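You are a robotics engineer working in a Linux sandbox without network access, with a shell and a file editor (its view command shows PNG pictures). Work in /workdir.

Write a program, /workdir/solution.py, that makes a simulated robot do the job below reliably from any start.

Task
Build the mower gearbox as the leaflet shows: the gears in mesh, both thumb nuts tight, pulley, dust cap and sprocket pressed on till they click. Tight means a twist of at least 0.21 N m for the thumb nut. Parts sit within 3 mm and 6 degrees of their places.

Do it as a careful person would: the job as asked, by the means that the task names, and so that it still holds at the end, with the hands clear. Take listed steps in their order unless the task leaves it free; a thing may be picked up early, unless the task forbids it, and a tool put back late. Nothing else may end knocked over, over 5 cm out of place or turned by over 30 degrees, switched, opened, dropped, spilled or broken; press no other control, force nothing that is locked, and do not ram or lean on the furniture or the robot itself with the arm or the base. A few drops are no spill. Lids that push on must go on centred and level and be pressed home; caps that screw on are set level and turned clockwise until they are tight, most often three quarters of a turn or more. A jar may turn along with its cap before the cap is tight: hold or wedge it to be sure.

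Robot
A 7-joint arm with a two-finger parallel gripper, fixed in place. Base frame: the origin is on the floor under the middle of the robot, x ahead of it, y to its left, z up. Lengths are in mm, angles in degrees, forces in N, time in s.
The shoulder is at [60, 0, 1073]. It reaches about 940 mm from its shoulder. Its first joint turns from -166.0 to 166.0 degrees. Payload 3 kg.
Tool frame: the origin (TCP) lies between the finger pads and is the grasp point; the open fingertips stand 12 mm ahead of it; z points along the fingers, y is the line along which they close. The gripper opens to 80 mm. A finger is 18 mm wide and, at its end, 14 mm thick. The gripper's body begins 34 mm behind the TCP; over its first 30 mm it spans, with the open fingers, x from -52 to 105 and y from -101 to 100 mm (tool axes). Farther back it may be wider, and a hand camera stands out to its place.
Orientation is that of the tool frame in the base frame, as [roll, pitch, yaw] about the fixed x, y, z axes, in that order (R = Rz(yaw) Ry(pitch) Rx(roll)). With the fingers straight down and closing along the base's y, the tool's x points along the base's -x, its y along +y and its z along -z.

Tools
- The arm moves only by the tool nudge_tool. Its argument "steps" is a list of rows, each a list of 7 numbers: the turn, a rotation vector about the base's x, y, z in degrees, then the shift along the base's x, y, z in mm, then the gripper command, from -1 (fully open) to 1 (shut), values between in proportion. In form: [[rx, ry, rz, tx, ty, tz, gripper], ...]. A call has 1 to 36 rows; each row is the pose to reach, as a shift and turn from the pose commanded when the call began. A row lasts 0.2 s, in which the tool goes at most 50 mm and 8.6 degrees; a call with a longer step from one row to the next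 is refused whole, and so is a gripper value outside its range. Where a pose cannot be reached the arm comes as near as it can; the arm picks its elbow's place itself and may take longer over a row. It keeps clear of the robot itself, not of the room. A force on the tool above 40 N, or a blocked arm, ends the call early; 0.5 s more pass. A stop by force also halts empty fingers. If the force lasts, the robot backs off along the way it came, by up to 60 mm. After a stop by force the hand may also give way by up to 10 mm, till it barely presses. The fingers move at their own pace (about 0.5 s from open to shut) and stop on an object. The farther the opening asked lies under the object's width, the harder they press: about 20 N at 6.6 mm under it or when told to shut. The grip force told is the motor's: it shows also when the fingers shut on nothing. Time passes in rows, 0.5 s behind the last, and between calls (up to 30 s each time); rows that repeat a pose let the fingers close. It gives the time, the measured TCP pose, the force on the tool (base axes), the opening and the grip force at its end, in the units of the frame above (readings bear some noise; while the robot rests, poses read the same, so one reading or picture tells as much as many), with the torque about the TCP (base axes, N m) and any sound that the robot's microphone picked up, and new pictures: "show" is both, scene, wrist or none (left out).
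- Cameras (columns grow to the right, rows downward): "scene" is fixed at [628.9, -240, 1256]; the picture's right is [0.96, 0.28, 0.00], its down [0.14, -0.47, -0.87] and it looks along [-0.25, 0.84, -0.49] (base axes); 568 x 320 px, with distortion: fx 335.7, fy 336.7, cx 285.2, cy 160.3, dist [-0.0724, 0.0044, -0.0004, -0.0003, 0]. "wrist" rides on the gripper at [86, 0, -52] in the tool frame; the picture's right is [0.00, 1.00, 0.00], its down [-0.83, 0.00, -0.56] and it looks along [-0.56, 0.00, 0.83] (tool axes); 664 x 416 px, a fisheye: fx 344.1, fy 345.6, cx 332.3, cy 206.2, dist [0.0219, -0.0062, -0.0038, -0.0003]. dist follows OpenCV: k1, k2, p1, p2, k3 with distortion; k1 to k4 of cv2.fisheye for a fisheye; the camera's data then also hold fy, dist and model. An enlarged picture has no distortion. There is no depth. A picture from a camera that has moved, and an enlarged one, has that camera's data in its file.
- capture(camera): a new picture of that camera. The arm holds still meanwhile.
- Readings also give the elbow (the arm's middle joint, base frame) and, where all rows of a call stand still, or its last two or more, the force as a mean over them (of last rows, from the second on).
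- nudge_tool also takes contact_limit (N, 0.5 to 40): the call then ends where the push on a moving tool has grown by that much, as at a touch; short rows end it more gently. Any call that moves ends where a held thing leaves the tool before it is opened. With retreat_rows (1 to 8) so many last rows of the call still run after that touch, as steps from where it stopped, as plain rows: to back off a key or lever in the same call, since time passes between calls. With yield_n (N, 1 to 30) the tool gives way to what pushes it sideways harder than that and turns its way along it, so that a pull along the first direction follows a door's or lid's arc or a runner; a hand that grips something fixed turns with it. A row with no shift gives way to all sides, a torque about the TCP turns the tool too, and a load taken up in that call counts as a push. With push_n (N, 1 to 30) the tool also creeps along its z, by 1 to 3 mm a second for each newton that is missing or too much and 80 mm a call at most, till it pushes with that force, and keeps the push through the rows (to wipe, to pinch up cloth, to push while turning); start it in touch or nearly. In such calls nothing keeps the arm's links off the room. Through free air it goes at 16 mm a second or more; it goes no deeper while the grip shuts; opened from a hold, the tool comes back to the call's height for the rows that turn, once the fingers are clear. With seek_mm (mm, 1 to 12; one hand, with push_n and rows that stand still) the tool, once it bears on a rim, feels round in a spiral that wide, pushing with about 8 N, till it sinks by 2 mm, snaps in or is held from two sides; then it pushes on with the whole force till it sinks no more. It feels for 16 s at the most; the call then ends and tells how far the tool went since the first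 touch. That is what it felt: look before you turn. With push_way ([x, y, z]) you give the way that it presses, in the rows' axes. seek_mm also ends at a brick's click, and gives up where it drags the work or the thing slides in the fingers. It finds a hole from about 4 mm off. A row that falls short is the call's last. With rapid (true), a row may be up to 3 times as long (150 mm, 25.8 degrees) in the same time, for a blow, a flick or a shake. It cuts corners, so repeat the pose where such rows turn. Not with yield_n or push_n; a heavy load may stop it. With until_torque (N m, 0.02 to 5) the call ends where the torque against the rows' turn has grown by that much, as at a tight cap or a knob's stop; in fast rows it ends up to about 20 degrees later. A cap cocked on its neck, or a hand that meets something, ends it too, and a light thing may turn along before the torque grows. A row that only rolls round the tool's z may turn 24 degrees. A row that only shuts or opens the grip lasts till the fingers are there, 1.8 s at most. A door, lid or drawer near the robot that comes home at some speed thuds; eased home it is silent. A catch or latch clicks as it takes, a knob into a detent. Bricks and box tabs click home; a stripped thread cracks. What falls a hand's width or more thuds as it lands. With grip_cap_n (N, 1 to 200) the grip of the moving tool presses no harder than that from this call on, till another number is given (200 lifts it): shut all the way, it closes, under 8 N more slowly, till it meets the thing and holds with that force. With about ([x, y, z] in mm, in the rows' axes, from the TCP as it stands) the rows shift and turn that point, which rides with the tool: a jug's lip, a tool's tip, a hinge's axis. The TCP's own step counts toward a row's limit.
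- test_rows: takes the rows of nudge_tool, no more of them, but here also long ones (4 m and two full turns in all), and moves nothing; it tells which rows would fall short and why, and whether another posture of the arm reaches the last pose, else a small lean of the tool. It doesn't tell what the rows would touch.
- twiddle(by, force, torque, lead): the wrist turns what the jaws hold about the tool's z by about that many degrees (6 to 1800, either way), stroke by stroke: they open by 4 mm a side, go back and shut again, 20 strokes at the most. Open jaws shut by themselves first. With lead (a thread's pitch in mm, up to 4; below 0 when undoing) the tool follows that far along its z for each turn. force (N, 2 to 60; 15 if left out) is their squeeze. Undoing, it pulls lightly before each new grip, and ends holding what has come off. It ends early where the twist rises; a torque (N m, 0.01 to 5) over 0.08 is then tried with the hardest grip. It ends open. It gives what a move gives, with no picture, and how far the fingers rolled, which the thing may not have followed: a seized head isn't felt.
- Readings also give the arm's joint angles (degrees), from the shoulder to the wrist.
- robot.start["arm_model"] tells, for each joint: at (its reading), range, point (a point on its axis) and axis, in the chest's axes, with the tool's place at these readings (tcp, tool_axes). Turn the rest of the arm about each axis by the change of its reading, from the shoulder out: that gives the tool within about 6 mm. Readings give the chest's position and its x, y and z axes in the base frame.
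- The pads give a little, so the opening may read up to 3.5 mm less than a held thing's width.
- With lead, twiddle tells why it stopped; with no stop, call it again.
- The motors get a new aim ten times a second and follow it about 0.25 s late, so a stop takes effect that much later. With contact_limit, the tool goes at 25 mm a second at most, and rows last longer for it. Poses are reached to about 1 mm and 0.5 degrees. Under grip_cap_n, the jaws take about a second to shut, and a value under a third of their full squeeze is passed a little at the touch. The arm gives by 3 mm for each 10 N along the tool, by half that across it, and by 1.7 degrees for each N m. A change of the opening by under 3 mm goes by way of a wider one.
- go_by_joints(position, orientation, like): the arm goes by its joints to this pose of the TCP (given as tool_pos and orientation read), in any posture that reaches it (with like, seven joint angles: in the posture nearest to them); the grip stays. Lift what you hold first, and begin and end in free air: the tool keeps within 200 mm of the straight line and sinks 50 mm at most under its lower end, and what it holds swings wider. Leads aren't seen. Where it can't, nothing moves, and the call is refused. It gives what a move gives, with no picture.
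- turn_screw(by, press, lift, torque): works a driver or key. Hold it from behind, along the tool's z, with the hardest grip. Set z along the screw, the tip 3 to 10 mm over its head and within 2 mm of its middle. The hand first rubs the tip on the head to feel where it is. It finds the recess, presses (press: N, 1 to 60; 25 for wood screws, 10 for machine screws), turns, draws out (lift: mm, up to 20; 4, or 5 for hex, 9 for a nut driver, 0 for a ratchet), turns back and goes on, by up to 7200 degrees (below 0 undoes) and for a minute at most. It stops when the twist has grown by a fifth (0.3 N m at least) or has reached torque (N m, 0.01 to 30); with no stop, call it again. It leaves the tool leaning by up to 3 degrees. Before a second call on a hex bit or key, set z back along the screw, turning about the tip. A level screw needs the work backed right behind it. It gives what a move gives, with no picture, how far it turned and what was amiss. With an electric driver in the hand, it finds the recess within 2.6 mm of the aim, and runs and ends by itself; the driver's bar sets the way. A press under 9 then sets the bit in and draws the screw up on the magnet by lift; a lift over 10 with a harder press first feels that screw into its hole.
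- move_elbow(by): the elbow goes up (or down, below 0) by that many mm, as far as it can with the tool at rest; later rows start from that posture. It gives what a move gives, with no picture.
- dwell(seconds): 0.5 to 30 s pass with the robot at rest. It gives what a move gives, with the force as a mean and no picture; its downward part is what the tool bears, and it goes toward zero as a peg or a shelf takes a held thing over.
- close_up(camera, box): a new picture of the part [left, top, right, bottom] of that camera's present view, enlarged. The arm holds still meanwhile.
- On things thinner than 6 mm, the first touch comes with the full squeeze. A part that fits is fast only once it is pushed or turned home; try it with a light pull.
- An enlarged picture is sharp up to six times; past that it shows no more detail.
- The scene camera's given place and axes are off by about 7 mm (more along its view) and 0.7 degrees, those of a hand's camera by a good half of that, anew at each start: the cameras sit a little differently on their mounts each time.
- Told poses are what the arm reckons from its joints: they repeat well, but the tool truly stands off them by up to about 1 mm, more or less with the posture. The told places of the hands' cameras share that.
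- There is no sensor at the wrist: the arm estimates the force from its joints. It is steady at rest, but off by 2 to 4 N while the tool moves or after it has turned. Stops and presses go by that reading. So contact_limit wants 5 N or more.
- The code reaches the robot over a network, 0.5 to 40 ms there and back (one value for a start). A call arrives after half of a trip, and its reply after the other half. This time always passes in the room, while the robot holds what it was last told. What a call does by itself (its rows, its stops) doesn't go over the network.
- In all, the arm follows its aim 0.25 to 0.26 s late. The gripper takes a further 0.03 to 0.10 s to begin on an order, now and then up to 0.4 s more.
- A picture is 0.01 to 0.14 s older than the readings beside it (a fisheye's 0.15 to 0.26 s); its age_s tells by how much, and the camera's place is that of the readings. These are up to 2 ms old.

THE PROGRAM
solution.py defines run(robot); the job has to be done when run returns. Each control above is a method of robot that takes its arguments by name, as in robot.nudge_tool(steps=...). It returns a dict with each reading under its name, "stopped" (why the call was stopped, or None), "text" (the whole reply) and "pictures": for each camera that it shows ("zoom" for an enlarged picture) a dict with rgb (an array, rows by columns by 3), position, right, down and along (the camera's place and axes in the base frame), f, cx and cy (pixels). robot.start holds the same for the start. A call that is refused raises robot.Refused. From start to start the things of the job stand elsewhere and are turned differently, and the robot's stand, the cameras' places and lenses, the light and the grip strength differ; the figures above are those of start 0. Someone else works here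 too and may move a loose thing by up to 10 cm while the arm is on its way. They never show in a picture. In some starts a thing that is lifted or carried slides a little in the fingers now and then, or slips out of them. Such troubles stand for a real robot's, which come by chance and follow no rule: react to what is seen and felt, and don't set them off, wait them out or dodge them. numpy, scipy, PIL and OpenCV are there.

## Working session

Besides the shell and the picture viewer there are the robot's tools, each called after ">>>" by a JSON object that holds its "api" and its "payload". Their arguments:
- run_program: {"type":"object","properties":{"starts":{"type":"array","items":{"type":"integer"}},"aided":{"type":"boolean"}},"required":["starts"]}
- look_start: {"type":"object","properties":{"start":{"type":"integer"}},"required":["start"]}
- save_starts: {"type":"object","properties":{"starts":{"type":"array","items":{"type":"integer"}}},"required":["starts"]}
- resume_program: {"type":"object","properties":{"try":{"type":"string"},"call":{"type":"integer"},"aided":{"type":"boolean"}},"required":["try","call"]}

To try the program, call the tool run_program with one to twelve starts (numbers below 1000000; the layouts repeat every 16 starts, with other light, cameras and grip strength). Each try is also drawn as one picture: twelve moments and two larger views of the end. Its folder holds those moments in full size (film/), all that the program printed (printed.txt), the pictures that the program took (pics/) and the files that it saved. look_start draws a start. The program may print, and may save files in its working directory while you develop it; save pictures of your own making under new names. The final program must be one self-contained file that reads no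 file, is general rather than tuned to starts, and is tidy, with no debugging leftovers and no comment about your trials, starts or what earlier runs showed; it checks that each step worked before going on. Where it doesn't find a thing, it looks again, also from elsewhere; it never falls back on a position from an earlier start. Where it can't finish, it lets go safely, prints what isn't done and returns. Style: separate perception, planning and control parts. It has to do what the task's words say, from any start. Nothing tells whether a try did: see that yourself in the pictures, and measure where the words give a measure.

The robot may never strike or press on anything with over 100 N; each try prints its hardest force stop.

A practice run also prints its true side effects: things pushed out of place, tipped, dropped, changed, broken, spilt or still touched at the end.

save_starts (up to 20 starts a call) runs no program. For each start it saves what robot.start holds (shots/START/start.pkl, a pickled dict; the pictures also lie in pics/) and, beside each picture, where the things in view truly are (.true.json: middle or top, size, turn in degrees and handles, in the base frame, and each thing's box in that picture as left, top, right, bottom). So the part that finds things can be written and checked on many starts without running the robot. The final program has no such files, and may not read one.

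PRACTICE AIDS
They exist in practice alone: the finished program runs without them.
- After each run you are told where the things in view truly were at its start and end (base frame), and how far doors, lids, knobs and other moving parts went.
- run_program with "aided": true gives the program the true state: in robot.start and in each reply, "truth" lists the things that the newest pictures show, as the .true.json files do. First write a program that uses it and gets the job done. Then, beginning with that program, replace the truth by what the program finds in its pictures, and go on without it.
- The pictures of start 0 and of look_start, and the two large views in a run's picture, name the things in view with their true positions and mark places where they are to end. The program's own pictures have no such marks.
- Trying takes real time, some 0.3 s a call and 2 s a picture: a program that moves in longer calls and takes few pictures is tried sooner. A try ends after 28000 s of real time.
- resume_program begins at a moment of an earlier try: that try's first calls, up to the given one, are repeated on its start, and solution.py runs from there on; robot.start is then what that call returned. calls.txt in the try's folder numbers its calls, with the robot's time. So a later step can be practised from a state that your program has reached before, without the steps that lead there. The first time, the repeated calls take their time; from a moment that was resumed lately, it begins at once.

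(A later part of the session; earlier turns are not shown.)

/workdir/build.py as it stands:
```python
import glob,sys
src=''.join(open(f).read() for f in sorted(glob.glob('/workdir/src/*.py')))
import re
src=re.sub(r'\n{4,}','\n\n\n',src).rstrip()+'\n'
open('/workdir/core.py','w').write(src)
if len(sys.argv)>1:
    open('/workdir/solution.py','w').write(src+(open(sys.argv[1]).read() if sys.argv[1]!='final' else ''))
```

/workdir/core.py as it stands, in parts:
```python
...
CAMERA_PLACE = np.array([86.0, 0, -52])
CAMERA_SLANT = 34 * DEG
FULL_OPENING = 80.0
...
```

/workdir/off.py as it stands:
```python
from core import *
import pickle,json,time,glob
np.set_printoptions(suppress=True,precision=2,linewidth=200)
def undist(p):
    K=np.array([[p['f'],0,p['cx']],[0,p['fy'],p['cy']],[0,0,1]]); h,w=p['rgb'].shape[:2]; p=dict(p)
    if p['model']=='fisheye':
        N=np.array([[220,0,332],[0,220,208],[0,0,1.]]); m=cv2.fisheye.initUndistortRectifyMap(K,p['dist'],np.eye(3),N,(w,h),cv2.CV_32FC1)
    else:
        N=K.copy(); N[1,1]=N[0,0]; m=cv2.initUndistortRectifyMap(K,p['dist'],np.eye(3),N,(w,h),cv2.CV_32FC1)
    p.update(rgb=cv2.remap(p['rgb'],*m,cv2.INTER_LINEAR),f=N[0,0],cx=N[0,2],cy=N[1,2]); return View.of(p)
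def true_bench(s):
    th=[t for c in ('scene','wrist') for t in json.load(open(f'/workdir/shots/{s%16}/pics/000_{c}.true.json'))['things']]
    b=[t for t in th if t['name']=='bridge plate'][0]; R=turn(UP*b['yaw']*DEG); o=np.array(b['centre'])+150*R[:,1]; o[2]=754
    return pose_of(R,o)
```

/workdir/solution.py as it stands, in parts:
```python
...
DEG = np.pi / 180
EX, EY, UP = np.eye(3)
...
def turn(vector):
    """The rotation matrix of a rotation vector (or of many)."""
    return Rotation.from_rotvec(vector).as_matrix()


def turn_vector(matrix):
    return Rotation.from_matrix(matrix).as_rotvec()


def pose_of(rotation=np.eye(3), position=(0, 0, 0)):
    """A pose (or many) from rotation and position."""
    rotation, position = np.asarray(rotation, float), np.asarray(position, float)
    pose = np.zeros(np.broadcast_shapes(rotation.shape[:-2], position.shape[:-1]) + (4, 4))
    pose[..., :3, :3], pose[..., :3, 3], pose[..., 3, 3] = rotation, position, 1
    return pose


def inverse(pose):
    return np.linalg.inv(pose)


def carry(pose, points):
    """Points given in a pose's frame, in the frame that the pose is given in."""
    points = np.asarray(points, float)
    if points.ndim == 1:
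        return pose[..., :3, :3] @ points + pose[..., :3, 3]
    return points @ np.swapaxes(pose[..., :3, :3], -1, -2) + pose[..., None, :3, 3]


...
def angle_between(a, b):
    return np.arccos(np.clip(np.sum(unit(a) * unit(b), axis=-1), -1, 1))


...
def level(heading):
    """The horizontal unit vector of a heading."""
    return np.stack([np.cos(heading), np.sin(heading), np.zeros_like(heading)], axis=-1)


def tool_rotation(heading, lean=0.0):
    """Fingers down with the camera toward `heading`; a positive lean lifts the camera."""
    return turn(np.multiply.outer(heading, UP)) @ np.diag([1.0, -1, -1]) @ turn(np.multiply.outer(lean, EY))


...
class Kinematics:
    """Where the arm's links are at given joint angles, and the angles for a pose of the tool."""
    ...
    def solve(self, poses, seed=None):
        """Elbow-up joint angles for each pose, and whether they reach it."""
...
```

View /workdir/v/m1.png

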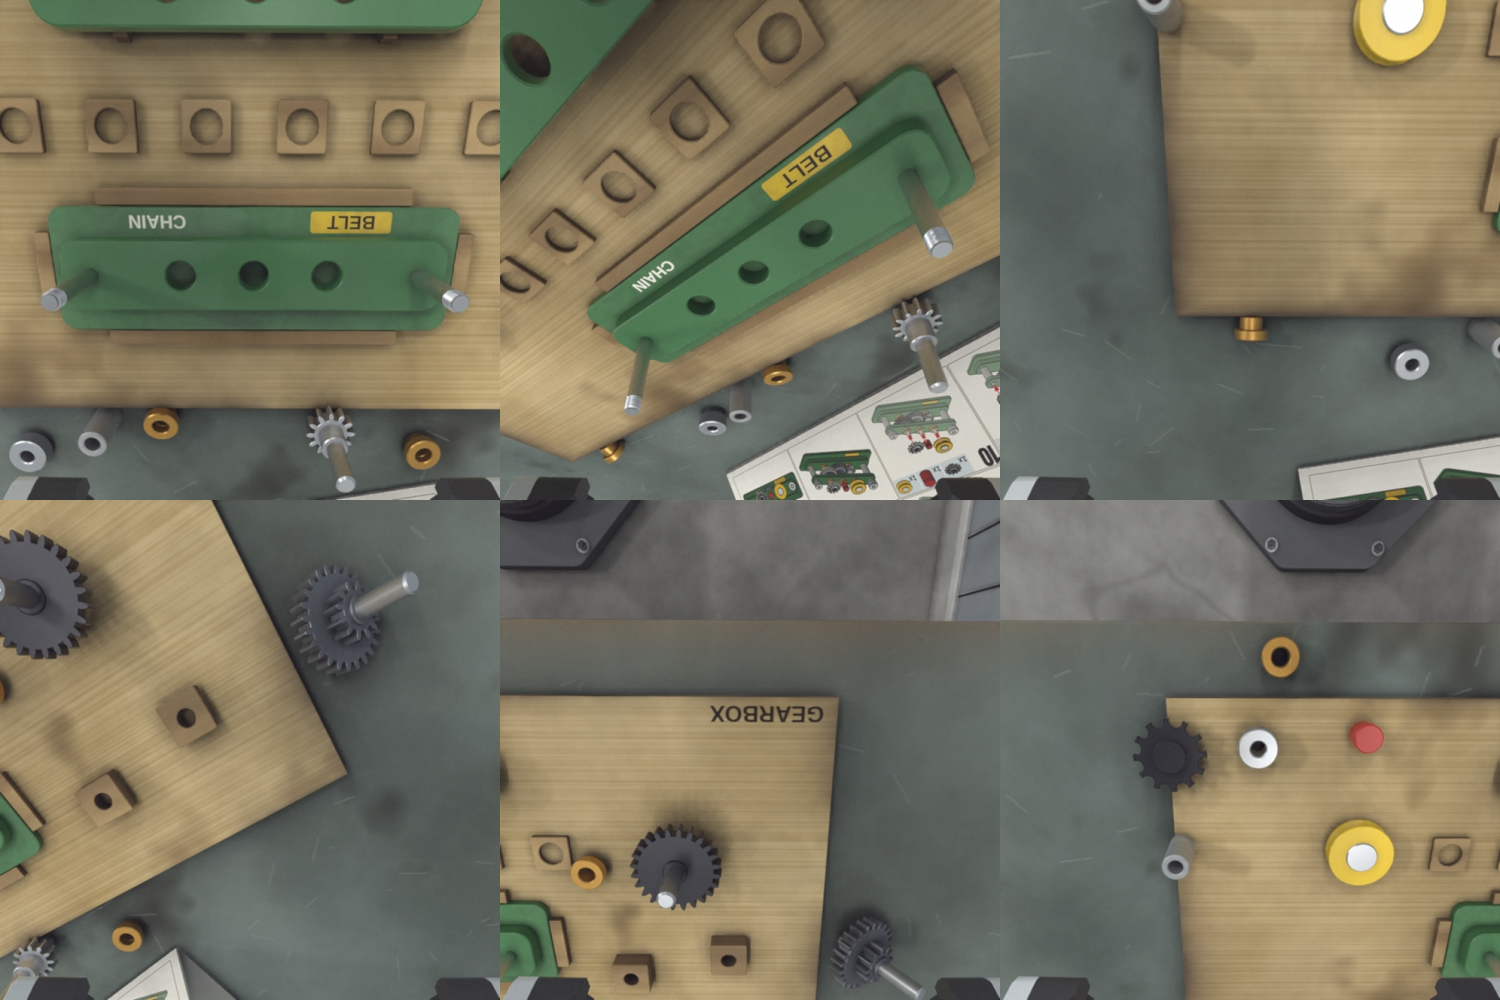

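```bash
cd /workdir && df -h . | tail -1; cat runs/008_start1/pics/002_zoom.json; grep -h "stopped\|commanded" -r runs/*/printed.txt runs/*/calls.txt | cut -c1-400 | sort | uniq | head -12; head -5 runs/008_start1/calls.txt | cut -c1-300
cat > src/e1_arm.py <<'EOF'


# =============================================================================
# Control
# =============================================================================

class Arm:
    """The robot's calls, in terms of poses of the tool."""

    ROWS = 36
    ROW_TURN = 8 * DEG

    def __init__(self, robot):
        self.robot, self.reading = robot, robot.start
        self.aim, self.opening = self.pose, FULL_OPENING

    @property
    def pose(self):
        rotation = Rotation.from_euler("xyz", self.reading["orientation"], degrees=True)
        return pose_of(rotation.as_matrix(), self.reading["tool_pos"])

    @property
    def angles(self):
        return np.radians(self.reading["joint angles"])

    @property
    def width(self):
        return self.reading["grip_width"]

    @property
    def force(self):
        return np.array(self.reading.get("mean force") or self.reading["ft_force"], float)

    def move(self, *poses, opening=None, stride=30.0, rest=0, **options):
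        """Goes through the poses in straight lines, then stands for `rest` rows; False where it was stopped."""
        self.opening = self.opening if opening is None else min(opening, FULL_OPENING)
        path = []
        for start, end in zip((self.aim, *poses), poses):
            vector, shift = turn_vector(end[:3, :3] @ start[:3, :3].T), end[:3, 3] - start[:3, 3]
            count = int(np.ceil(max(np.linalg.norm(shift) / stride, np.linalg.norm(vector) / self.ROW_TURN, 1)))
            path += [pose_of(turn(k / count * vector) @ start[:3, :3], start[:3, 3] + k / count * shift)
                     for k in range(1, count + 1)]
        path += [path[-1] if path else self.aim] * rest
        return all(self._rows(path[k:k + self.ROWS], options) for k in range(0, len(path), self.ROWS))

    def _rows(self, path, options):
        rows = [[*np.degrees(turn_vector(pose[:3, :3] @ self.aim[:3, :3].T)), *(pose[:3, 3] - self.aim[:3, 3]),
                 1 - 2 * self.opening / FULL_OPENING] for pose in path]
        self.reading = self.robot.nudge_tool(steps=np.round(rows, 4).tolist(), **options)
        whole = not self.reading["stopped"] and "fell short" not in self.reading["text"]
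        self.aim = path[-1] if whole and "push_n" not in options else self.pose
        return whole

    def swing_to(self, pose, angles):
        """Goes by the joints to a pose in free air; False where it does not get there."""
        orientation = Rotation.from_matrix(pose[:3, :3]).as_euler("xyz", degrees=True)
        try:
            self.reading = self.robot.go_by_joints(position=pose[:3, 3].tolist(), orientation=orientation.tolist(),
                                                   like=np.degrees(angles).tolist())
        except self.robot.Refused:
            return False
        arrived = np.linalg.norm(self.pose[:3, 3] - pose[:3, 3]) < 3
        self.aim = pose if arrived else self.pose
        return arrived

    def picture(self, camera, box):
        self.reading = self.robot.close_up(camera=camera, box=[int(round(edge)) for edge in box])
        return self.reading["pictures"]["zoom"]
EOF
cat > dev_collect.py <<'EOF'

import time,pickle,json
def look_pose(target,heading,slant,dist,rise=7.5*DEG):
    cam=target+dist*(level(heading)*np.sin(slant)[...,None]+UP*np.cos(slant)[...,None])
    Rt=tool_rotation(heading,CAMERA_SLANT-rise-slant); return pose_of(Rt,cam-Rt@CAMERA_PLACE)
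def run(robot):
    K=Kinematics(robot.start); arm=Arm(robot); log=[]; out=open('log.txt','w')
    b=[t for t in robot.start['truth'] if t['name']=='bridge plate'][0]; R=turn(UP*b['yaw']*DEG); o=np.array(b['centre'])+150*R[:,1]; o[2]=754
    B=pose_of(R,o); yaw=b['yaw']*DEG; truth={}
    def look(tag,tgt,heading,slant,dist,half=160,avoid=None):
        dh,ds=[a.ravel() for a in np.meshgrid(np.arange(-180,180,15),[-20,-10,0,10,20])]
        h=yaw+(heading+dh)*DEG; s=(slant+ds)*DEG
        P=look_pose(tgt,h,s,dist); q,ok=K.solve(P)
        loc=carry(inverse(B),P[:,:3,3]); ok&=(loc[:,2]>130)&((loc[:,1]<90+(loc[:,2]-130)*0.5))
        cost=abs(dh)+3*abs(ds)+0.1*abs(q[:,6]-arm.angles[6])/DEG+1e4*~ok
        if avoid is not None: cost+=300*(angle_between(carry(P,CAMERA_PLACE)-tgt,avoid-tgt)<28*DEG)
        for i in np.argsort(cost)[:4]:
            if ok[i] and arm.swing_to(P[i],q[i]): break
        else:
            print(tag,'unreachable',file=out); return
        z=arm.picture('wrist',[332-half,160-half,332+half,160+half])
        print(tag,dh[i],ds[i],np.degrees(q[i]).round(),arm.reading['joint angles'],arm.reading['time'],file=out,flush=True)
        for th in arm.reading['truth']: truth[th['name'],tuple(th['centre'])]=th
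        z=dict(z); z['rgb']=cv2.imencode('.png',z['rgb'])[1]
        with open('log.pkl','ab') as f: pickle.dump((tag,tgt,arm.pose,z),f)
        return np.array(z['position'])
    for cam,box in (('scene',[0,0,568,320]),):
        z=dict(arm.picture(cam,box)); z['rgb']=cv2.imencode('.png',z['rgb'])[1]
        with open('log.pkl','ab') as f: pickle.dump((cam,None,arm.pose,z),f)
    for h,s in [(-10,28),(-50,40),(-90,12),(-130,40),(-170,28)]: look('cal',carry(B,[0,0,22]),h,s,270)
    xs=[-340,-170,0,170,340]
    for y,o in ((-190,1),(-40,-1),(110,1)):
        for x in xs[::o]: look('grid',carry(B,[x,y,0]),-90,12,340)
    for th in sorted(truth.values(),key=lambda t:carry(inverse(B),t['centre'])[0]):
        if th['name']=='bridge plate': continue
        c=np.array(th['centre']); big=th['size'][2]>50
        e=look('near '+th['name'],c,-130,35,240,70 if big else 45)
        look('near '+th['name'],c,-60,20,240,70 if big else 45,avoid=e)
    pickle.dump(dict(truth=list(truth.values()),B=B),open('truth.pkl','wb'))
EOF
python3 build.py dev_collect.py; python3 -c "import ast;ast.parse(open('/workdir/solution.py').read())"; free -m
```

```text
/dev/vda        252G  1.7G   80G   2% /
{"position": [562.8, 140.0, 1040.7], "right": [0.0035, 1.0, -0.0025], "down": [0.9408, -0.0024, 0.3389], "along": [0.3389, -0.0036, -0.9408], "f": 580.8, "cx": 332.5, "cy": 438.2, "age_s": 0.163}dict_keys(['stopped', 'text', 'time', 'tool_pos', 'orientation', 'ft_force', 'moment', 'grip_width', 'grip_force', 'joint angles', 'elbow', "joints allow a turn about the tool's z of", 'chest position', 'chest axes', 'truth', 'pictures'])
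seek 21.2 [269.1, 607.9, 799.9] [179.1, 0.2, -133.1] F [-0.1, -1.2, 4.2] M [-0.02, 0.14, 0.02] w 24.7 30.9 | stopped in row 3: the force on the tool passed its limit at 40 N (the readings are from after the stop); the commanded pose is now the measured one | ['mean force: [1.51, -1.71, 9.04]', 'the tool went since the first touch: [-2.8, 1.5, -0.2]', 'stops so far: 2, the hardest at 40 N', 'stoppe
seek 39.3 [304.7, 575.0, 797.5] [179.9, 0.3, -135.2] F [0.2, -0.8, -1.9] M [0.11, 0.09, 0.0] w 24.6 31.3 | stopped in row 3: the force on the tool passed its limit at 40 N (the readings are from after the stop); the commanded pose is now the measured one | ['mean force: [0.63, -2.45, 3.76]', 'stops so far: 3, the hardest at 40 N', 'stopped in row 3: the force on the tool passed its limit at 40 N (
seek 66.0 [330.8, 548.3, 799.9] [-179.1, -0.3, -137.3] F [-0.7, -2.0, 4.7] M [-0.26, -0.3, -0.11] w 24.7 31.5 | stopped in row 3: the force on the tool passed its limit at 40 N (the readings are from after the stop); the commanded pose is now the measured one | ['mean force: [-0.09, -0.88, 9.07]', 'the tool went since the first touch: [-2.3, 3.4, -0.2]', 'stops so far: 4, the hardest at 40 N', 'st
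touch 14.1 [271.9, 605.4, 800.7] [-179.7, -0.1, -135.0] F [0.1, -1.1, 3.3] M [0.02, 0.03, 0.13] w 24.7 31.3 | stopped in row 1: the force on the tool passed its limit at 40 N (the readings are from after the stop); the commanded pose is now the measured one | ['stops so far: 1, the hardest at 40 N', 'stopped in row 1: the force on the tool passed its limit at 40 N (the readings are from after the 
touch 36.9 [303.8, 575.1, 798.1] [-180.0, -0.1, -135.2] F [1.1, -0.6, 0.0] M [0.19, 0.07, -0.1] w 24.6 31.5 | stopped in row 1: the force on the tool changed by as much as was asked; the commanded pose now lies on the row's line, as far along as the tool got | ['stops so far: 2, the hardest at 40 N', "stopped in row 1: the force on the tool changed by as much as was asked; the commanded pose now l
touch 54.0 [332.8, 544.9, 800.4] [-179.7, -0.2, -134.7] F [0.4, 0.9, 1.1] M [0.0, 0.01, 0.0] w 24.8 30.4 | stopped in row 1: the force on the tool changed by as much as was asked; the commanded pose now lies on the row's line, as far along as the tool got | ['stops so far: 3, the hardest at 40 N', "stopped in row 1: the force on the tool changed by as much as was asked; the commanded pose now lies
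{'stopped': None, 'text': 'would fall short: row 3 (row 3: the arm is stretched; short by 340.0 mm and 0.0 degrees; no clear posture reaches the last pose from here)', 'would fall short': 'row 3 (row 3: the arm is stretched; short by 340.0 mm and 0.0 degrees; no clear posture reaches the last pose from here)', 'truth': [{'name': 'flanged bush', 'centre': [379.0, 158.0, 749.0], 'size': [26.0, 26.0,
{'stopped': None, 'time': 0.0, 'tool_pos': [511.3, -13.3, 1031.8], 'orientation': [180.0, 0.0, -180.0], 'ft_force': [0.0, 0.0, 0.0], 'moment': [0.0, 0.0, 0.0], 'grip_width': 80.0, 'grip_force': 0.0, 'joint angles': [-0.3, -13.7, -1.4, 140.0, -0.4, 53.6, -1.3], 'elbow': [64.8, -1.8, 1399.8], 'chest position': [-0.0, 0.0, 1072.9], 'chest axes': [[1.0, 0.0, 0.0], [0.0, 1.0, 0.0], [0.0, 0.0, 1.0]], 't
1 1.8 s go_by_joints
2 1.8 s close_up
3 4.6 s go_by_joints
4 4.6 s close_up
5 5.9 s go_by_joints
               total        used        free      shared  buff/cache   available
Mem:            3984         285        3748          13         150        3699
Swap:              0           0           0
```

>>> {"api": "run_program", "payload": {"starts": [0,1,2,3,4,5,6,7], "aided": true}}

```text
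start 0: the program crashed; ended at 0 s after 1 calls; force stops 0; side effects: none; picture: runs/009_start0/film.png
truly, at the start (base frame, mm): flanged bush middle [188.0, 789.0, 763.0], turned 134.0 degrees; flanged bush middle [557.0, 660.0, 749.0], turned -42.0 degrees; flanged bush middle [272.0, 643.0, 763.0], turned 108.0 degrees; flanged bush middle [470.0, 339.0, 763.0], turned 36.0 degrees; flanged bush middle [578.0, 204.0, 763.0], turned 150.0 degrees; pinion shaft middle [179.0, 582.0, 796.0], turned -178.0 degrees; double gear shaft middle [398.0, 797.0, 782.0], turned 138.0 degrees; large gear shaft middle [209.0, 682.0, 796.0], turned -45.0 degrees; pillar middle [506.0, 644.0, 774.0], turned 102.0 degrees; pillar middle [738.0, 419.0, 774.0], turned -22.0 degrees; bridge plate middle [339.0, 467.0, 771.0], turned -45.0 degrees; thumb nut middle [552.0, 576.0, 764.0], turned -1.0 degrees; thumb nut middle [668.0, 493.0, 764.0], turned -77.0 degrees; belt pulley middle [344.0, 361.0, 756.0], turned 79.0 degrees; dust cap middle [221.0, 474.0, 750.0], turned -94.0 degrees; drive sprocket middle [452.0, 256.0, 752.0], turned 83.0 degrees
truly, at the end (base frame, mm): flanged bush middle [188.0, 789.0, 763.0], turned 134.0 degrees; flanged bush middle [557.0, 660.0, 749.0], turned -42.0 degrees; flanged bush middle [272.0, 643.0, 763.0], turned 108.0 degrees; flanged bush middle [470.0, 339.0, 763.0], turned 36.0 degrees; flanged bush middle [578.0, 204.0, 763.0], turned 150.0 degrees; pinion shaft middle [179.0, 582.0, 796.0], turned -178.0 degrees; double gear shaft middle [398.0, 797.0, 782.0], turned 138.0 degrees; large gear shaft middle [209.0, 682.0, 796.0], turned -45.0 degrees; pillar middle [506.0, 644.0, 774.0], turned 102.0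 degrees; pillar middle [738.0, 419.0, 774.0], turned -22.0 degrees; bridge plate middle [339.0, 467.0, 771.0], turned -45.0 degrees; thumb nut middle [552.0, 576.0, 764.0], turned -1.0 degrees; thumb nut middle [668.0, 493.0, 764.0], turned -77.0 degrees; belt pulley middle [344.0, 361.0, 756.0], turned 79.0 degrees; dust cap middle [221.0, 474.0, 750.0], turned -94.0 degrees; drive sprocket middle [452.0, 256.0, 752.0], turned 83.0 degrees
Traceback (most recent call last):
  File "solution.py", line 621, in run
    with open('log.pkl','ab') as f: pickle.dump((cam,None,arm.pose,z),f)
                                                          ^^^^^^^^
  File "solution.py", line 543, in pose
    rotation = Rotation.from_euler("xyz", self.reading["orientation"], degrees=True)
                                          ~~~~~~~~~~~~^^^^^^^^^^^^^^^
KeyError: 'orientation'

start 1: the program crashed; ended at 0 s after 1 calls; force stops 0; side effects: none; picture: runs/009_start1/film.png
truly, at the start (base frame, mm): flanged bush middle [379.0, 158.0, 749.0], turned -78.0 degrees; flanged bush middle [763.0, 271.0, 749.0], turned -123.0 degrees; flanged bush middle [547.0, 311.0, 763.0], turned -138.0 degrees; flanged bush middle [388.0, -140.0, 749.0], turned -106.0 degrees; flanged bush middle [736.0, 72.0, 751.0], turned 152.0 degrees; flanged bush middle [735.0, -161.0, 751.0], turned 41.0 degrees; pinion shaft middle [737.0, 196.0, 782.0], turned -58.0 degrees; double gear shaft middle [627.0, 545.0, 777.0], turned 124.0 degrees; large gear shaft middle [530.0, 385.0, 796.0], turned -90.0 degrees; pillar middle [528.0, -214.0, 774.0], turned -151.0 degrees; pillar middle [739.0, 28.0, 760.0], turned 69.0 degrees; bridge plate middle [470.0, 140.0, 771.0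], turned -90.0 degrees; thumb nut middle [447.0, -155.0, 764.0], turned 146.0 degrees; thumb nut middle [764.0, -31.0, 750.0], turned -77.0 degrees; belt pulley middle [530.0, -75.0, 764.0], turned -90.0 degrees; dust cap middle [440.0, -79.0, 764.0], turned 102.0 degrees
truly, at the end (base frame, mm): flanged bush middle [379.0, 158.0, 749.0], turned -78.0 degrees; flanged bush middle [763.0, 271.0, 749.0], turned -123.0 degrees; flanged bush middle [547.0, 311.0, 763.0], turned -138.0 degrees; flanged bush middle [388.0, -140.0, 749.0], turned -106.0 degrees; flanged bush middle [736.0, 72.0, 751.0], turned 152.0 degrees; flanged bush middle [735.0, -161.0, 751.0], turned 41.0 degrees; pinion shaft middle [737.0, 196.0, 782.0], turned -58.0 degrees; double gear shaft middle [627.0, 545.0, 777.0], turned 124.0 degrees; large gear shaft middle [530.0, 385.0, 796.0], turned -90.0 degrees; pillar middle [528.0, -214.0, 774.0], turned -151.0 degrees; pillar middle [739.0, 28.0, 760.0], turned 69.0 degrees; bridge plate middle [470.0, 140.0, 771.0], turned -90.0 degrees; thumb nut middle [447.0, -155.0, 764.0], turned 146.0 degrees; thumb nut middle [764.0, -31.0, 750.0], turned -77.0 degrees; belt pulley middle [530.0, -75.0, 764.0], turned -90.0 degrees; dust cap middle [440.0, -79.0, 764.0], turned 102.0 degrees
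Traceback (most recent call last):
  File "solution.py", line 621, in run
    with open('log.pkl','ab') as f: pickle.dump((cam,None,arm.pose,z),f)
                                                          ^^^^^^^^
  File "solution.py", line 543, in pose
    rotation = Rotation.from_euler("xyz", self.reading["orientation"], degrees=True)
                                          ~~~~~~~~~~~~^^^^^^^^^^^^^^^
KeyError: 'orientation'

start 2: the program crashed; ended at 0 s after 1 calls; force stops 0; side effects: none; picture: runs/009_start2/film.png
truly, at the start (base frame, mm): flanged bush middle [312.0, 745.0, 763.0], turned -65.0 degrees; flanged bush middle [110.0, 573.0, 763.0], turned 45.0 degrees; flanged bush middle [172.0, 534.0, 763.0], turned -178.0 degrees; flanged bush middle [546.0, 528.0, 763.0], turned 125.0 degrees; flanged bush middle [547.0, 185.0, 763.0], turned -42.0 degrees; flanged bush middle [540.0, 413.0, 763.0], turned -77.0 degrees; pinion shaft middle [394.0, 731.0, 782.0], turned 165.0 degrees; double gear shaft middle [219.0, 743.0, 796.0], turned -45.0 degrees; large gear shaft middle [118.0, 740.0, 780.0], turned 29.0 degrees; pillar middle [461.0, 156.0, 750.0], turned 135.0 degrees; pillar middle [609.0, 465.0, 774.0], turned 7.0 degrees; bridge plate middle [304.0, 431.0, 771.0], turned -45.0 degrees; thumb nut middle [604.0, 233.0, 764.0], turned 174.0 degrees; thumb nut middle [289.0, 301.0, 750.0], turned 147.0 degrees; belt pulley middle [489.0, 590.0, 764.0], turned 83.0 degrees; dust cap middle [513.0, 207.0, 764.0], turned -147.0 degrees
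truly, at the end (base frame, mm): flanged bush middle [312.0, 745.0, 763.0], turned -65.0 degrees; flanged bush middle [110.0, 573.0, 763.0], turned 45.0 degrees; flanged bush middle [172.0, 534.0, 763.0], turned -178.0 degrees; flanged bush middle [546.0, 528.0, 763.0], turned 125.0 degrees; flanged bush middle [547.0, 185.0, 763.0], turned -42.0 degrees; flanged bush middle [540.0, 413.0, 763.0], turned -77.0 degrees; pinion shaft middle [394.0, 731.0, 782.0], turned 165.0 degrees; double gear shaft middle [219.0, 743.0, 796.0], turned -45.0 degrees; large gear shaft middle [118.0, 740.0, 780.0], turned 29.0 degrees; pillar middle [461.0, 156.0, 750.0], turned 135.0 degrees; pillar middle [609.0, 465.0, 774.0], turned 7.0 degrees; bridge plate middle [304.0, 431.0, 771.0], turned -45.0 degrees; thumb nut middle [604.0, 233.0, 764.0], turned 174.0 degrees; thumb nut middle [289.0, 301.0, 750.0], turned 147.0 degrees; belt pulley middle [489.0, 590.0, 764.0], turned 83.0 degrees; dust cap middle [513.0, 207.0, 764.0], turned -147.0 degrees
Traceback (most recent call last):
  File "solution.py", line 621, in run
    with open('log.pkl','ab') as f: pickle.dump((cam,None,arm.pose,z),f)
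                                                          ^^^^^^^^
  File "solution.py", line 543, in pose
    rotation = Rotation.from_euler("xyz", self.reading["orientation"], degrees=True)
                                          ~~~~~~~~~~~~^^^^^^^^^^^^^^^
KeyError: 'orientation'

start 3: the program crashed; ended at 0 s after 1 calls; force stops 0; side effects: none; picture: runs/009_start3/film.png
truly, at the start (base frame, mm): flanged bush middle [153.0, 404.0, 749.0], turned 12.0 degrees; flanged bush middle [309.0, 731.0, 752.0], turned -49.0 degrees; flanged bush middle [77.0, 544.0, 763.0], turned -95.0 degrees; flanged bush middle [199.0, 336.0, 749.0], turned -178.0 degrees; flanged bush middle [149.0, 555.0, 763.0], turned -73.0 degrees; flanged bush middle [508.0, 208.0, 763.0], turned 29.0 degrees; pinion shaft middle [93.0, 823.0, 782.0], turned 44.0 degrees; double gear shaft middle [220.0, 817.0, 782.0], turned 66.0 degrees; large gear shaft middle [102.0, 647.0, 796.0], turned -45.0 degrees; pillar middle [387.0, 681.0, 760.0], turned 123.0 degrees; pillar middle [409.0, 573.0, 774.0], turned 154.0 degrees; bridge plate middle [233.0, 431.0, 771.0], turned -45.0 degrees; thumb nut middle [356.0, 255.0, 764.0], turned -85.0 degrees; thumb nut middle [590.0, 213.0, 750.0], turned 20.0 degrees; belt pulley middle [536.0, 504.0, 759.0], turned 118.0 degrees; dust cap middle [424.0, 149.0, 750.0], turned 7.0 degrees
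truly, at the end (base frame, mm): flanged bush middle [153.0, 404.0, 749.0], turned 12.0 degrees; flanged bush middle [309.0, 731.0, 752.0], turned -49.0 degrees; flanged bush middle [77.0, 544.0, 763.0], turned -95.0 degrees; flanged bush middle [199.0, 336.0, 749.0], turned -178.0 degrees; flanged bush middle [149.0, 555.0, 763.0], turned -73.0 degrees; flanged bush middle [508.0, 208.0, 763.0], turned 29.0 degrees; pinion shaft middle [93.0, 823.0, 782.0], turned 44.0 degrees; double gear shaft middle [220.0, 817.0, 782.0], turned 66.0 degrees; large gear shaft middle [102.0, 647.0, 796.0], turned -45.0 degrees; pillar middle [387.0, 681.0, 760.0], turned 123.0 degrees; pillar middle [409.0, 573.0, 774.0], turned 154.0 degrees; bridge plate middle [233.0, 431.0, 771.0], turned -45.0 degrees; thumb nut middle [356.0, 255.0, 764.0], turned -85.0 degrees; thumb nut middle [590.0, 213.0, 750.0], turned 20.0 degrees; belt pulley middle [536.0, 504.0, 759.0], turned 118.0 degrees; dust cap middle [424.0, 149.0, 750.0], turned 7.0 degrees
Traceback (most recent call last):
  File "solution.py", line 621, in run
    with open('log.pkl','ab') as f: pickle.dump((cam,None,arm.pose,z),f)
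                                                          ^^^^^^^^
  File "solution.py", line 543, in pose
    rotation = Rotation.from_euler("xyz", self.reading["orientation"], degrees=True)
                                          ~~~~~~~~~~~~^^^^^^^^^^^^^^^
KeyError: 'orientation'

start 4: the program crashed; ended at 0 s after 1 calls; force stops 0; side effects: none; picture: runs/009_start4/film.png
truly, at the start (base frame, mm): flanged bush middle [588.0, 482.0, 763.0], turned 89.0 degrees; flanged bush middle [180.0, 534.0, 752.0], turned -30.0 degrees; flanged bush middle [423.0, 290.0, 751.0], turned 69.0 degrees; flanged bush middle [288.0, 646.0, 763.0], turned 40.0 degrees; flanged bush middle [239.0, 588.0, 763.0], turned 172.0 degrees; flanged bush middle [513.0, 711.0, 749.0], turned 62.0 degrees; pinion shaft middle [241.0, 453.0, 782.0], turned 32.0 degrees; double gear shaft middle [138.0, 593.0, 796.0], turned 145.0 degrees; large gear shaft middle [153.0, 803.0, 782.0], turned 75.0 degrees; pillar middle [492.0, 624.0, 774.0], turned 29.0 degrees; pillar middle [486.0, 216.0, 760.0], turned 147.0 degrees; bridge plate middle [339.0, 467.0, 771.0], turned -45.0 degrees; thumb nut middle [737.0, 422.0, 764.0], turned 22.0 degrees; thumb nut middle [670.0, 456.0, 764.0], turned -134.0 degrees; belt pulley middle [595.0, 560.0, 764.0], turned 141.0 degrees; dust cap middle [453.0, 246.0, 750.0], turned -100.0 degrees
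truly, at the end (base frame, mm): flanged bush middle [588.0, 482.0, 763.0], turned 89.0 degrees; flanged bush middle [180.0, 534.0, 752.0], turned -30.0 degrees; flanged bush middle [423.0, 290.0, 751.0], turned 69.0 degrees; flanged bush middle [288.0, 646.0, 763.0], turned 40.0 degrees; flanged bush middle [239.0, 588.0, 763.0], turned 172.0 degrees; flanged bush middle [513.0, 711.0, 749.0], turned 62.0 degrees; pinion shaft middle [241.0, 453.0, 782.0], turned 32.0 degrees; double gear shaft middle [138.0, 593.0, 796.0], turned 145.0 degrees; large gear shaft middle [153.0, 803.0, 782.0], turned 75.0 degrees; pillar middle [492.0, 624.0, 774.0], turned 29.0 degrees; pillar middle [486.0, 216.0, 760.0], turned 147.0 degrees; bridge plate middle [339.0, 467.0, 771.0], turned -45.0 degrees; thumb nut middle [737.0, 422.0, 764.0], turned 22.0 degrees; thumb nut middle [670.0, 456.0, 764.0], turned -134.0 degrees; belt pulley middle [595.0, 560.0, 764.0], turned 141.0 degrees; dust cap middle [453.0, 246.0, 750.0], turned -100.0 degrees
Traceback (most recent call last):
  File "solution.py", line 621, in run
    with open('log.pkl','ab') as f: pickle.dump((cam,None,arm.pose,z),f)
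                                                          ^^^^^^^^
  File "solution.py", line 543, in pose
    rotation = Rotation.from_euler("xyz", self.reading["orientation"], degrees=True)
                                          ~~~~~~~~~~~~^^^^^^^^^^^^^^^
KeyError: 'orientation'

start 5: the program crashed; ended at 0 s after 1 calls; force stops 0; side effects: none; picture: runs/009_start5/film.png
truly, at the start (base frame, mm): flanged bush middle [230.0, 603.0, 763.0], turned -39.0 degrees; flanged bush middle [282.0, 329.0, 749.0], turned -75.0 degrees; flanged bush middle [432.0, 685.0, 749.0], turned -35.0 degrees; flanged bush middle [592.0, 581.0, 749.0], turned 110.0 degrees; flanged bush middle [474.0, 591.0, 763.0], turned -120.0 degrees; flanged bush middle [616.0, 455.0, 763.0], turned 164.0 degrees; pinion shaft middle [370.0, 751.0, 782.0], turned 71.0 degrees; double gear shaft middle [163.0, 812.0, 782.0], turned 78.0 degrees; large gear shaft middle [173.0, 647.0, 796.0], turned -45.0 degrees; pillar middle [624.0, 399.0, 774.0], turned -62.0 degrees; pillar middle [527.0, 396.0, 774.0], turned 16.0 degrees; bridge plate middle [304.0, 431.0, 771.0], turned -45.0 degrees; thumb nut middle [619.0, 263.0, 764.0], turned -26.0 degrees; thumb nut middle [387.0, 279.0, 764.0], turned 140.0 degrees; belt pulley middle [710.0, 434.0, 750.0], turned 156.0 degrees; dust cap middle [667.0, 315.0, 764.0], turned -23.0 degrees
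truly, at the end (base frame, mm): flanged bush middle [230.0, 603.0, 763.0], turned -39.0 degrees; flanged bush middle [282.0, 329.0, 749.0], turned -75.0 degrees; flanged bush middle [432.0, 685.0, 749.0], turned -35.0 degrees; flanged bush middle [592.0, 581.0, 749.0], turned 110.0 degrees; flanged bush middle [474.0, 591.0, 763.0], turned -120.0 degrees; flanged bush middle [616.0, 455.0, 763.0], turned 164.0 degrees; pinion shaft middle [370.0, 751.0, 782.0], turned 71.0 degrees; double gear shaft middle [163.0, 812.0, 782.0], turned 78.0 degrees; large gear shaft middle [173.0, 647.0, 796.0], turned -45.0 degrees; pillar middle [624.0, 399.0, 774.0], turned -62.0 degrees; pillar middle [527.0, 396.0, 774.0], turned 16.0 degrees; bridge plate middle [304.0, 431.0, 771.0], turned -45.0 degrees; thumb nut middle [619.0, 263.0, 764.0], turned -26.0 degrees; thumb nut middle [387.0, 279.0, 764.0], turned 140.0 degrees; belt pulley middle [710.0, 434.0, 750.0], turned 156.0 degrees; dust cap middle [667.0, 315.0, 764.0], turned -23.0 degrees
Traceback (most recent call last):
  File "solution.py", line 621, in run
    with open('log.pkl','ab') as f: pickle.dump((cam,None,arm.pose,z),f)
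                                                          ^^^^^^^^
  File "solution.py", line 543, in pose
    rotation = Rotation.from_euler("xyz", self.reading["orientation"], degrees=True)
                                          ~~~~~~~~~~~~^^^^^^^^^^^^^^^
KeyError: 'orientation'

start 6: the program crashed; ended at 0 s after 1 calls; force stops 0; side effects: none; picture: runs/009_start6/film.png
truly, at the start (base frame, mm): flanged bush middle [341.0, 563.0, 763.0], turned -81.0 degrees; flanged bush middle [150.0, 553.0, 763.0], turned 70.0 degrees; flanged bush middle [207.0, 497.0, 763.0], turned -9.0 degrees; flanged bush middle [709.0, 349.0, 763.0], turned -18.0 degrees; flanged bush middle [542.0, 573.0, 749.0], turned -153.0 degrees; flanged bush middle [320.0, 277.0, 749.0], turned 112.0 degrees; pinion shaft middle [255.0, 458.0, 796.0], turned 86.0 degrees; double gear shaft middle [184.0, 697.0, 782.0], turned -17.0 degrees; large gear shaft middle [398.0, 722.0, 782.0], turned 23.0 degrees; pillar middle [480.0, 218.0, 774.0], turned 36.0 degrees; pillar middle [762.0, 281.0, 774.0], turned -16.0 degrees; bridge plate middle [375.0, 361.0, 771.0], turned -45.0 degrees; thumb nut middle [556.0, 519.0, 764.0], turned -86.0 degrees; thumb nut middle [628.0, 465.0, 764.0], turned 156.0 degrees; belt pulley middle [651.0, 129.0, 764.0], turned -88.0 degrees; dust cap middle [385.0, 228.0, 750.0], turned 164.0 degrees
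truly, at the end (base frame, mm): flanged bush middle [341.0, 563.0, 763.0], turned -81.0 degrees; flanged bush middle [150.0, 553.0, 763.0], turned 70.0 degrees; flanged bush middle [207.0, 497.0, 763.0], turned -9.0 degrees; flanged bush middle [709.0, 349.0, 763.0], turned -18.0 degrees; flanged bush middle [542.0, 573.0, 749.0], turned -153.0 degrees; flanged bush middle [320.0, 277.0, 749.0], turned 112.0 degrees; pinion shaft middle [255.0, 458.0, 796.0], turned 86.0 degrees; double gear shaft middle [184.0, 697.0, 782.0], turned -17.0 degrees; large gear shaft middle [398.0, 722.0, 782.0], turned 23.0 degrees; pillar middle [480.0, 218.0, 774.0], turned 36.0 degrees; pillar middle [762.0, 281.0, 774.0], turned -16.0 degrees; bridge plate middle [375.0, 361.0, 771.0], turned -45.0 degrees; thumb nut middle [556.0, 519.0, 764.0], turned -86.0 degrees; thumb nut middle [628.0, 465.0, 764.0], turned 156.0 degrees; belt pulley middle [651.0, 129.0, 764.0], turned -88.0 degrees; dust cap middle [385.0, 228.0, 750.0], turned 164.0 degrees
Traceback (most recent call last):
  File "solution.py", line 621, in run
    with open('log.pkl','ab') as f: pickle.dump((cam,None,arm.pose,z),f)
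                                                          ^^^^^^^^
  File "solution.py", line 543, in pose
    rotation = Rotation.from_euler("xyz", self.reading["orientation"], degrees=True)
                                          ~~~~~~~~~~~~^^^^^^^^^^^^^^^
KeyError: 'orientation'

start 7: the program crashed; ended at 0 s after 1 calls; force stops 0; side effects: none; picture: runs/009_start7/film.png
truly, at the start (base frame, mm): flanged bush middle [53.0, 644.0, 763.0], turned -87.0 degrees; flanged bush middle [226.0, 393.0, 749.0], turned -63.0 degrees; flanged bush middle [122.0, 843.0, 752.0], turned -136.0 degrees; flanged bush middle [543.0, 580.0, 751.0], turned 135.0 degrees; flanged bush middle [424.0, 649.0, 763.0], turned 27.0 degrees; flanged bush middle [381.0, 227.0, 749.0], turned -107.0 degrees; pinion shaft middle [106.0, 533.0, 782.0], turned -7.0 degrees; double gear shaft middle [184.0, 778.0, 796.0], turned -45.0 degrees; large gear shaft middle [295.0, 822.0, 782.0], turned 48.0 degrees; pillar middle [583.0, 443.0, 774.0], turned -69.0 degrees; pillar middle [500.0, 210.0, 774.0], turned -150.0 degrees; bridge plate middle [269.0, 467.0, 771.0], turned -45.0 degrees; thumb nut middle [436.0, 721.0, 750.0], turned 32.0 degrees; thumb nut middle [436.0, 182.0, 754.0], turned 128.0 degrees; belt pulley middle [660.0, 390.0, 764.0], turned 123.0 degrees; dust cap middle [537.0, 268.0, 764.0], turned 59.0 degrees
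truly, at the end (base frame, mm): flanged bush middle [53.0, 644.0, 763.0], turned -87.0 degrees; flanged bush middle [226.0, 393.0, 749.0], turned -63.0 degrees; flanged bush middle [122.0, 843.0, 752.0], turned -136.0 degrees; flanged bush middle [543.0, 580.0, 751.0], turned 135.0 degrees; flanged bush middle [424.0, 649.0, 763.0], turned 27.0 degrees; flanged bush middle [381.0, 227.0, 749.0], turned -107.0 degrees; pinion shaft middle [106.0, 533.0, 782.0], turned -7.0 degrees; double gear shaft middle [184.0, 778.0, 796.0], turned -45.0 degrees; large gear shaft middle [295.0, 822.0, 782.0], turned 48.0 degrees; pillar middle [583.0, 443.0, 774.0], turned -69.0 degrees; pillar middle [500.0, 210.0, 774.0], turned -150.0 degrees; bridge plate middle [269.0, 467.0, 771.0], turned -45.0 degrees; thumb nut middle [436.0, 721.0, 750.0], turned 32.0 degrees; thumb nut middle [436.0, 182.0, 754.0], turned 128.0 degrees; belt pulley middle [660.0, 390.0, 764.0], turned 123.0 degrees; dust cap middle [537.0, 268.0, 764.0], turned 59.0 degrees
Traceback (most recent call last):
  File "solution.py", line 621, in run
    with open('log.pkl','ab') as f: pickle.dump((cam,None,arm.pose,z),f)
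                                                          ^^^^^^^^
  File "solution.py", line 543, in pose
    rotation = Rotation.from_euler("xyz", self.reading["orientation"], degrees=True)
                                          ~~~~~~~~~~~~^^^^^^^^^^^^^^^
KeyError: 'orientation'
```

```bash
cd /workdir && python3 - <<'EOF'
s=open('src/e1_arm.py').read()
s=s.replace('''        self.reading = self.robot.close_up(camera=camera, box=[int(round(edge)) for edge in box])
        return self.reading["pictures"]["zoom"]''','''        return self.robot.close_up(camera=camera, box=[int(round(edge)) for edge in box])["pictures"]["zoom"]''')
open('src/e1_arm.py','w').write(s)
s=open('dev_collect.py').read()
s=s.replace("z=arm.picture('wrist',[332-half,160-half,332+half,160+half])","rr=robot.close_up(camera='wrist',box=[332-half,160-half,332+half,160+half]); z=rr['pictures']['zoom']")
s=s.replace("for th in arm.reading['truth']","for th in rr['truth']")
open('dev_collect.py','w').write(s)
EOF
python3 build.py dev_collect.py; rm -rf runs/009_* runs/006_* runs/007_*
```

```text
(no output)
```

>>> {"api": "run_program", "payload": {"starts": [8], "aided": true}}

```text
start 8: the program ran to its end; ended at 115 s after 101 calls; force stops 0; side effects: none; picture: runs/010_start8/film.png
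truly, at the start (base frame, mm): flanged bush middle [310.0, 354.0, 763.0], turned -112.0 degrees; flanged bush middle [250.0, 375.0, 749.0], turned 33.0 degrees; flanged bush middle [314.0, 295.0, 749.0], turned 120.0 degrees; flanged bush middle [489.0, 109.0, 749.0], turned -3.0 degrees; flanged bush middle [751.0, 404.0, 749.0], turned 93.0 degrees; flanged bush middle [675.0, 344.0, 763.0], turned -8.0 degrees; pinion shaft middle [381.0, 726.0, 782.0], turned 48.0 degrees; double gear shaft middle [254.0, 707.0, 796.0], turned -45.0 degrees; large gear shaft middle [130.0, 749.0, 773.0], turned -130.0 degrees; pillar middle [650.0, 485.0, 760.0], turned -54.0 degrees; pillar middle [559.0, 117.0, 774.0], turned -132.0 degrees; bridge plate middle [339.0, 396.0, 771.0], turned -45.0 degrees; thumb nut middle [508.0, 324.0, 764.0], turned 172.0 degrees; thumb nut middle [646.0, 422.0, 764.0], turned 151.0 degrees; belt pulley middle [655.0, 224.0, 764.0], turned -133.0 degrees; dust cap middle [401.0, 243.0, 750.0], turned 84.0 degrees
truly, at the end (base frame, mm): flanged bush middle [310.0, 354.0, 763.0], turned -112.0 degrees; flanged bush middle [250.0, 375.0, 749.0], turned 33.0 degrees; flanged bush middle [314.0, 295.0, 749.0], turned 120.0 degrees; flanged bush middle [489.0, 109.0, 749.0], turned -3.0 degrees; flanged bush middle [751.0, 404.0, 749.0], turned 93.0 degrees; flanged bush middle [675.0, 344.0, 763.0], turned -8.0 degrees; large gear shaft middle [130.0, 749.0, 773.0], turned -130.0 degrees; pillar middle [650.0, 485.0, 760.0], turned -54.0 degrees; pillar middle [559.0, 117.0, 774.0], turned -132.0 degrees; bridge plate middle [339.0, 396.0, 771.0], turned -45.0 degrees; thumb nut middle [508.0, 324.0, 764.0], turned 172.0 degrees; thumb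 nut middle [646.0, 422.0, 764.0], turned 151.0 degrees; belt pulley middle [655.0, 224.0, 764.0], turned -133.0 degrees; dust cap middle [401.0, 243.0, 750.0], turned 84.0 degrees; drive sprocket middle [463.0, 180.0, 758.0], turned -143.0 degrees; gearbox board middle [410.0, 467.0, 755.0], turned -45.0 degrees
```

```bash
cd /workdir; cut -c1-60 runs/010_start8/log.txt | awk '{printf "%s | ", substr($0,1,32)}'; cat >> off.py <<'EOF'

def load(s):
    d=sorted(glob.glob(f'/workdir/runs/01[0-9]_start{s}/truth.pkl'))[0][:-9]; log=[]
    with open(d+'log.pkl','rb') as f:
        while True:
            try: tag,tgt,pose,z=pickle.load(f)
            except EOFError: break
            z['rgb']=cv2.imdecode(z['rgb'],1); log.append((tag,tgt,pose,z))
    return log,pickle.load(open(d+'truth.pkl','rb'))
def sheet(ims,cols,size,out):
    ims=[cv2.resize(i[:,:,::-1],(size,size*i.shape[0]//i.shape[1]),interpolation=cv2.INTER_AREA) for i in ims]
    while len(ims)%cols: ims.append(ims[0]*0)
    cv2.imwrite(out,np.vstack([np.hstack(ims[i:i+cols]) for i in range(0,len(ims),cols)]))
EOF
python3 -c "
from off import *
log,T=load(8)
sheet([l[3]['rgb'] for l in log if l[0].startswith('near')],8,200,'v/m1.png')
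"
```

```text
cal 0 0 [ 49.  19.   0. 110.   2 | cal 0 0 [ 47.   9.   1. 130.  16 | cal 0 0 [52. 32.  0. 87.  2. 76. | cal 0 0 [ 61.  12.  -1. 125. -18 | cal 0 0 [ 56.  21.  -0. 107.  -2 | grid 0 0 [86. 19.  0. 99. 10. 73 | grid 0 0 [ 73.   3.   0. 121.    | grid 0 0 [ 55.  -6.   0. 132.    | grid 0 0 [ 35.  -5.  -0. 131.  - | grid 0 0 [ 17.   4.  -0. 121.  - | grid 0 0 [ 23.  27.  -0.  87.  - | grid 0 0 [37. 19. -0. 99. -2. 76 | grid 0 0 [52. 19.  0. 99.  2. 76 | grid 0 0 [66. 27.  0. 87.  5. 79 | grid 0 0 [78. 47.  1. 54.  8. 91 | grid 0 20 [79. 44. -0. 65. -3. 6 | grid 0 10 [65. 42.  0. 65.  1. 7 | grid 0 10 [52. 32.  0. 80.  1. 7 | grid 0 10 [38. 32. -0. 80. -1. 7 | grid 0 10 [ 25.  42.  -0.  64.   | near large gear shaft 0 0 [90. 4 | near large gear shaft 0 0 [84. 5 | near double gear shaft 0 0 [80.  | near double gear shaft 0 0 [75.  | near pinion shaft 0 0 [71. 48. - | near pinion shaft 0 10 [ 66.  45 | near flanged bush 0 0 [ 69.  -9. | near flanged bush 0 0 [ 63.  -3. | near flanged bush 0 0 [ 60. -10. | near flanged bush 0 0 [ 55.  -3. | near flanged bush 0 0 [ 54. -16. | near flanged bush 0 0 [ 50.  -8. | near dust cap 0 0 [ 38. -13.   1 | near dust cap 0 0 [ 36.  -4.  -0 | near pillar 0 0 [43. 37. -1. 89. | near pillar 0 10 [ 37.  41.   0. | near thumb nut 0 0 [ 39.   5.  - | near thumb nut 0 0 [ 37.  14.  - | near thumb nut 0 0 [ 39.  30.  - | near thumb nut 0 0 [ 37.  42.  - | near flanged bush 0 0 [ 32.  26. | near flanged bush 0 0 [ 30.  38. | near flanged bush 0 10 [ 35.  38 | near flanged bush 0 20 [ 24.  44 | near flanged bush 0 0 [ 15. -10. | near flanged bush 0 0 [ 15.  -1. | near belt pulley 0 0 [ 22.  16.  | near belt pulley 0 0 [ 22.  26.  | near pillar 0 0 [ 14.  -3.   0.  | near pillar 0 0 [ 15.   6.  -0.  | 
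```

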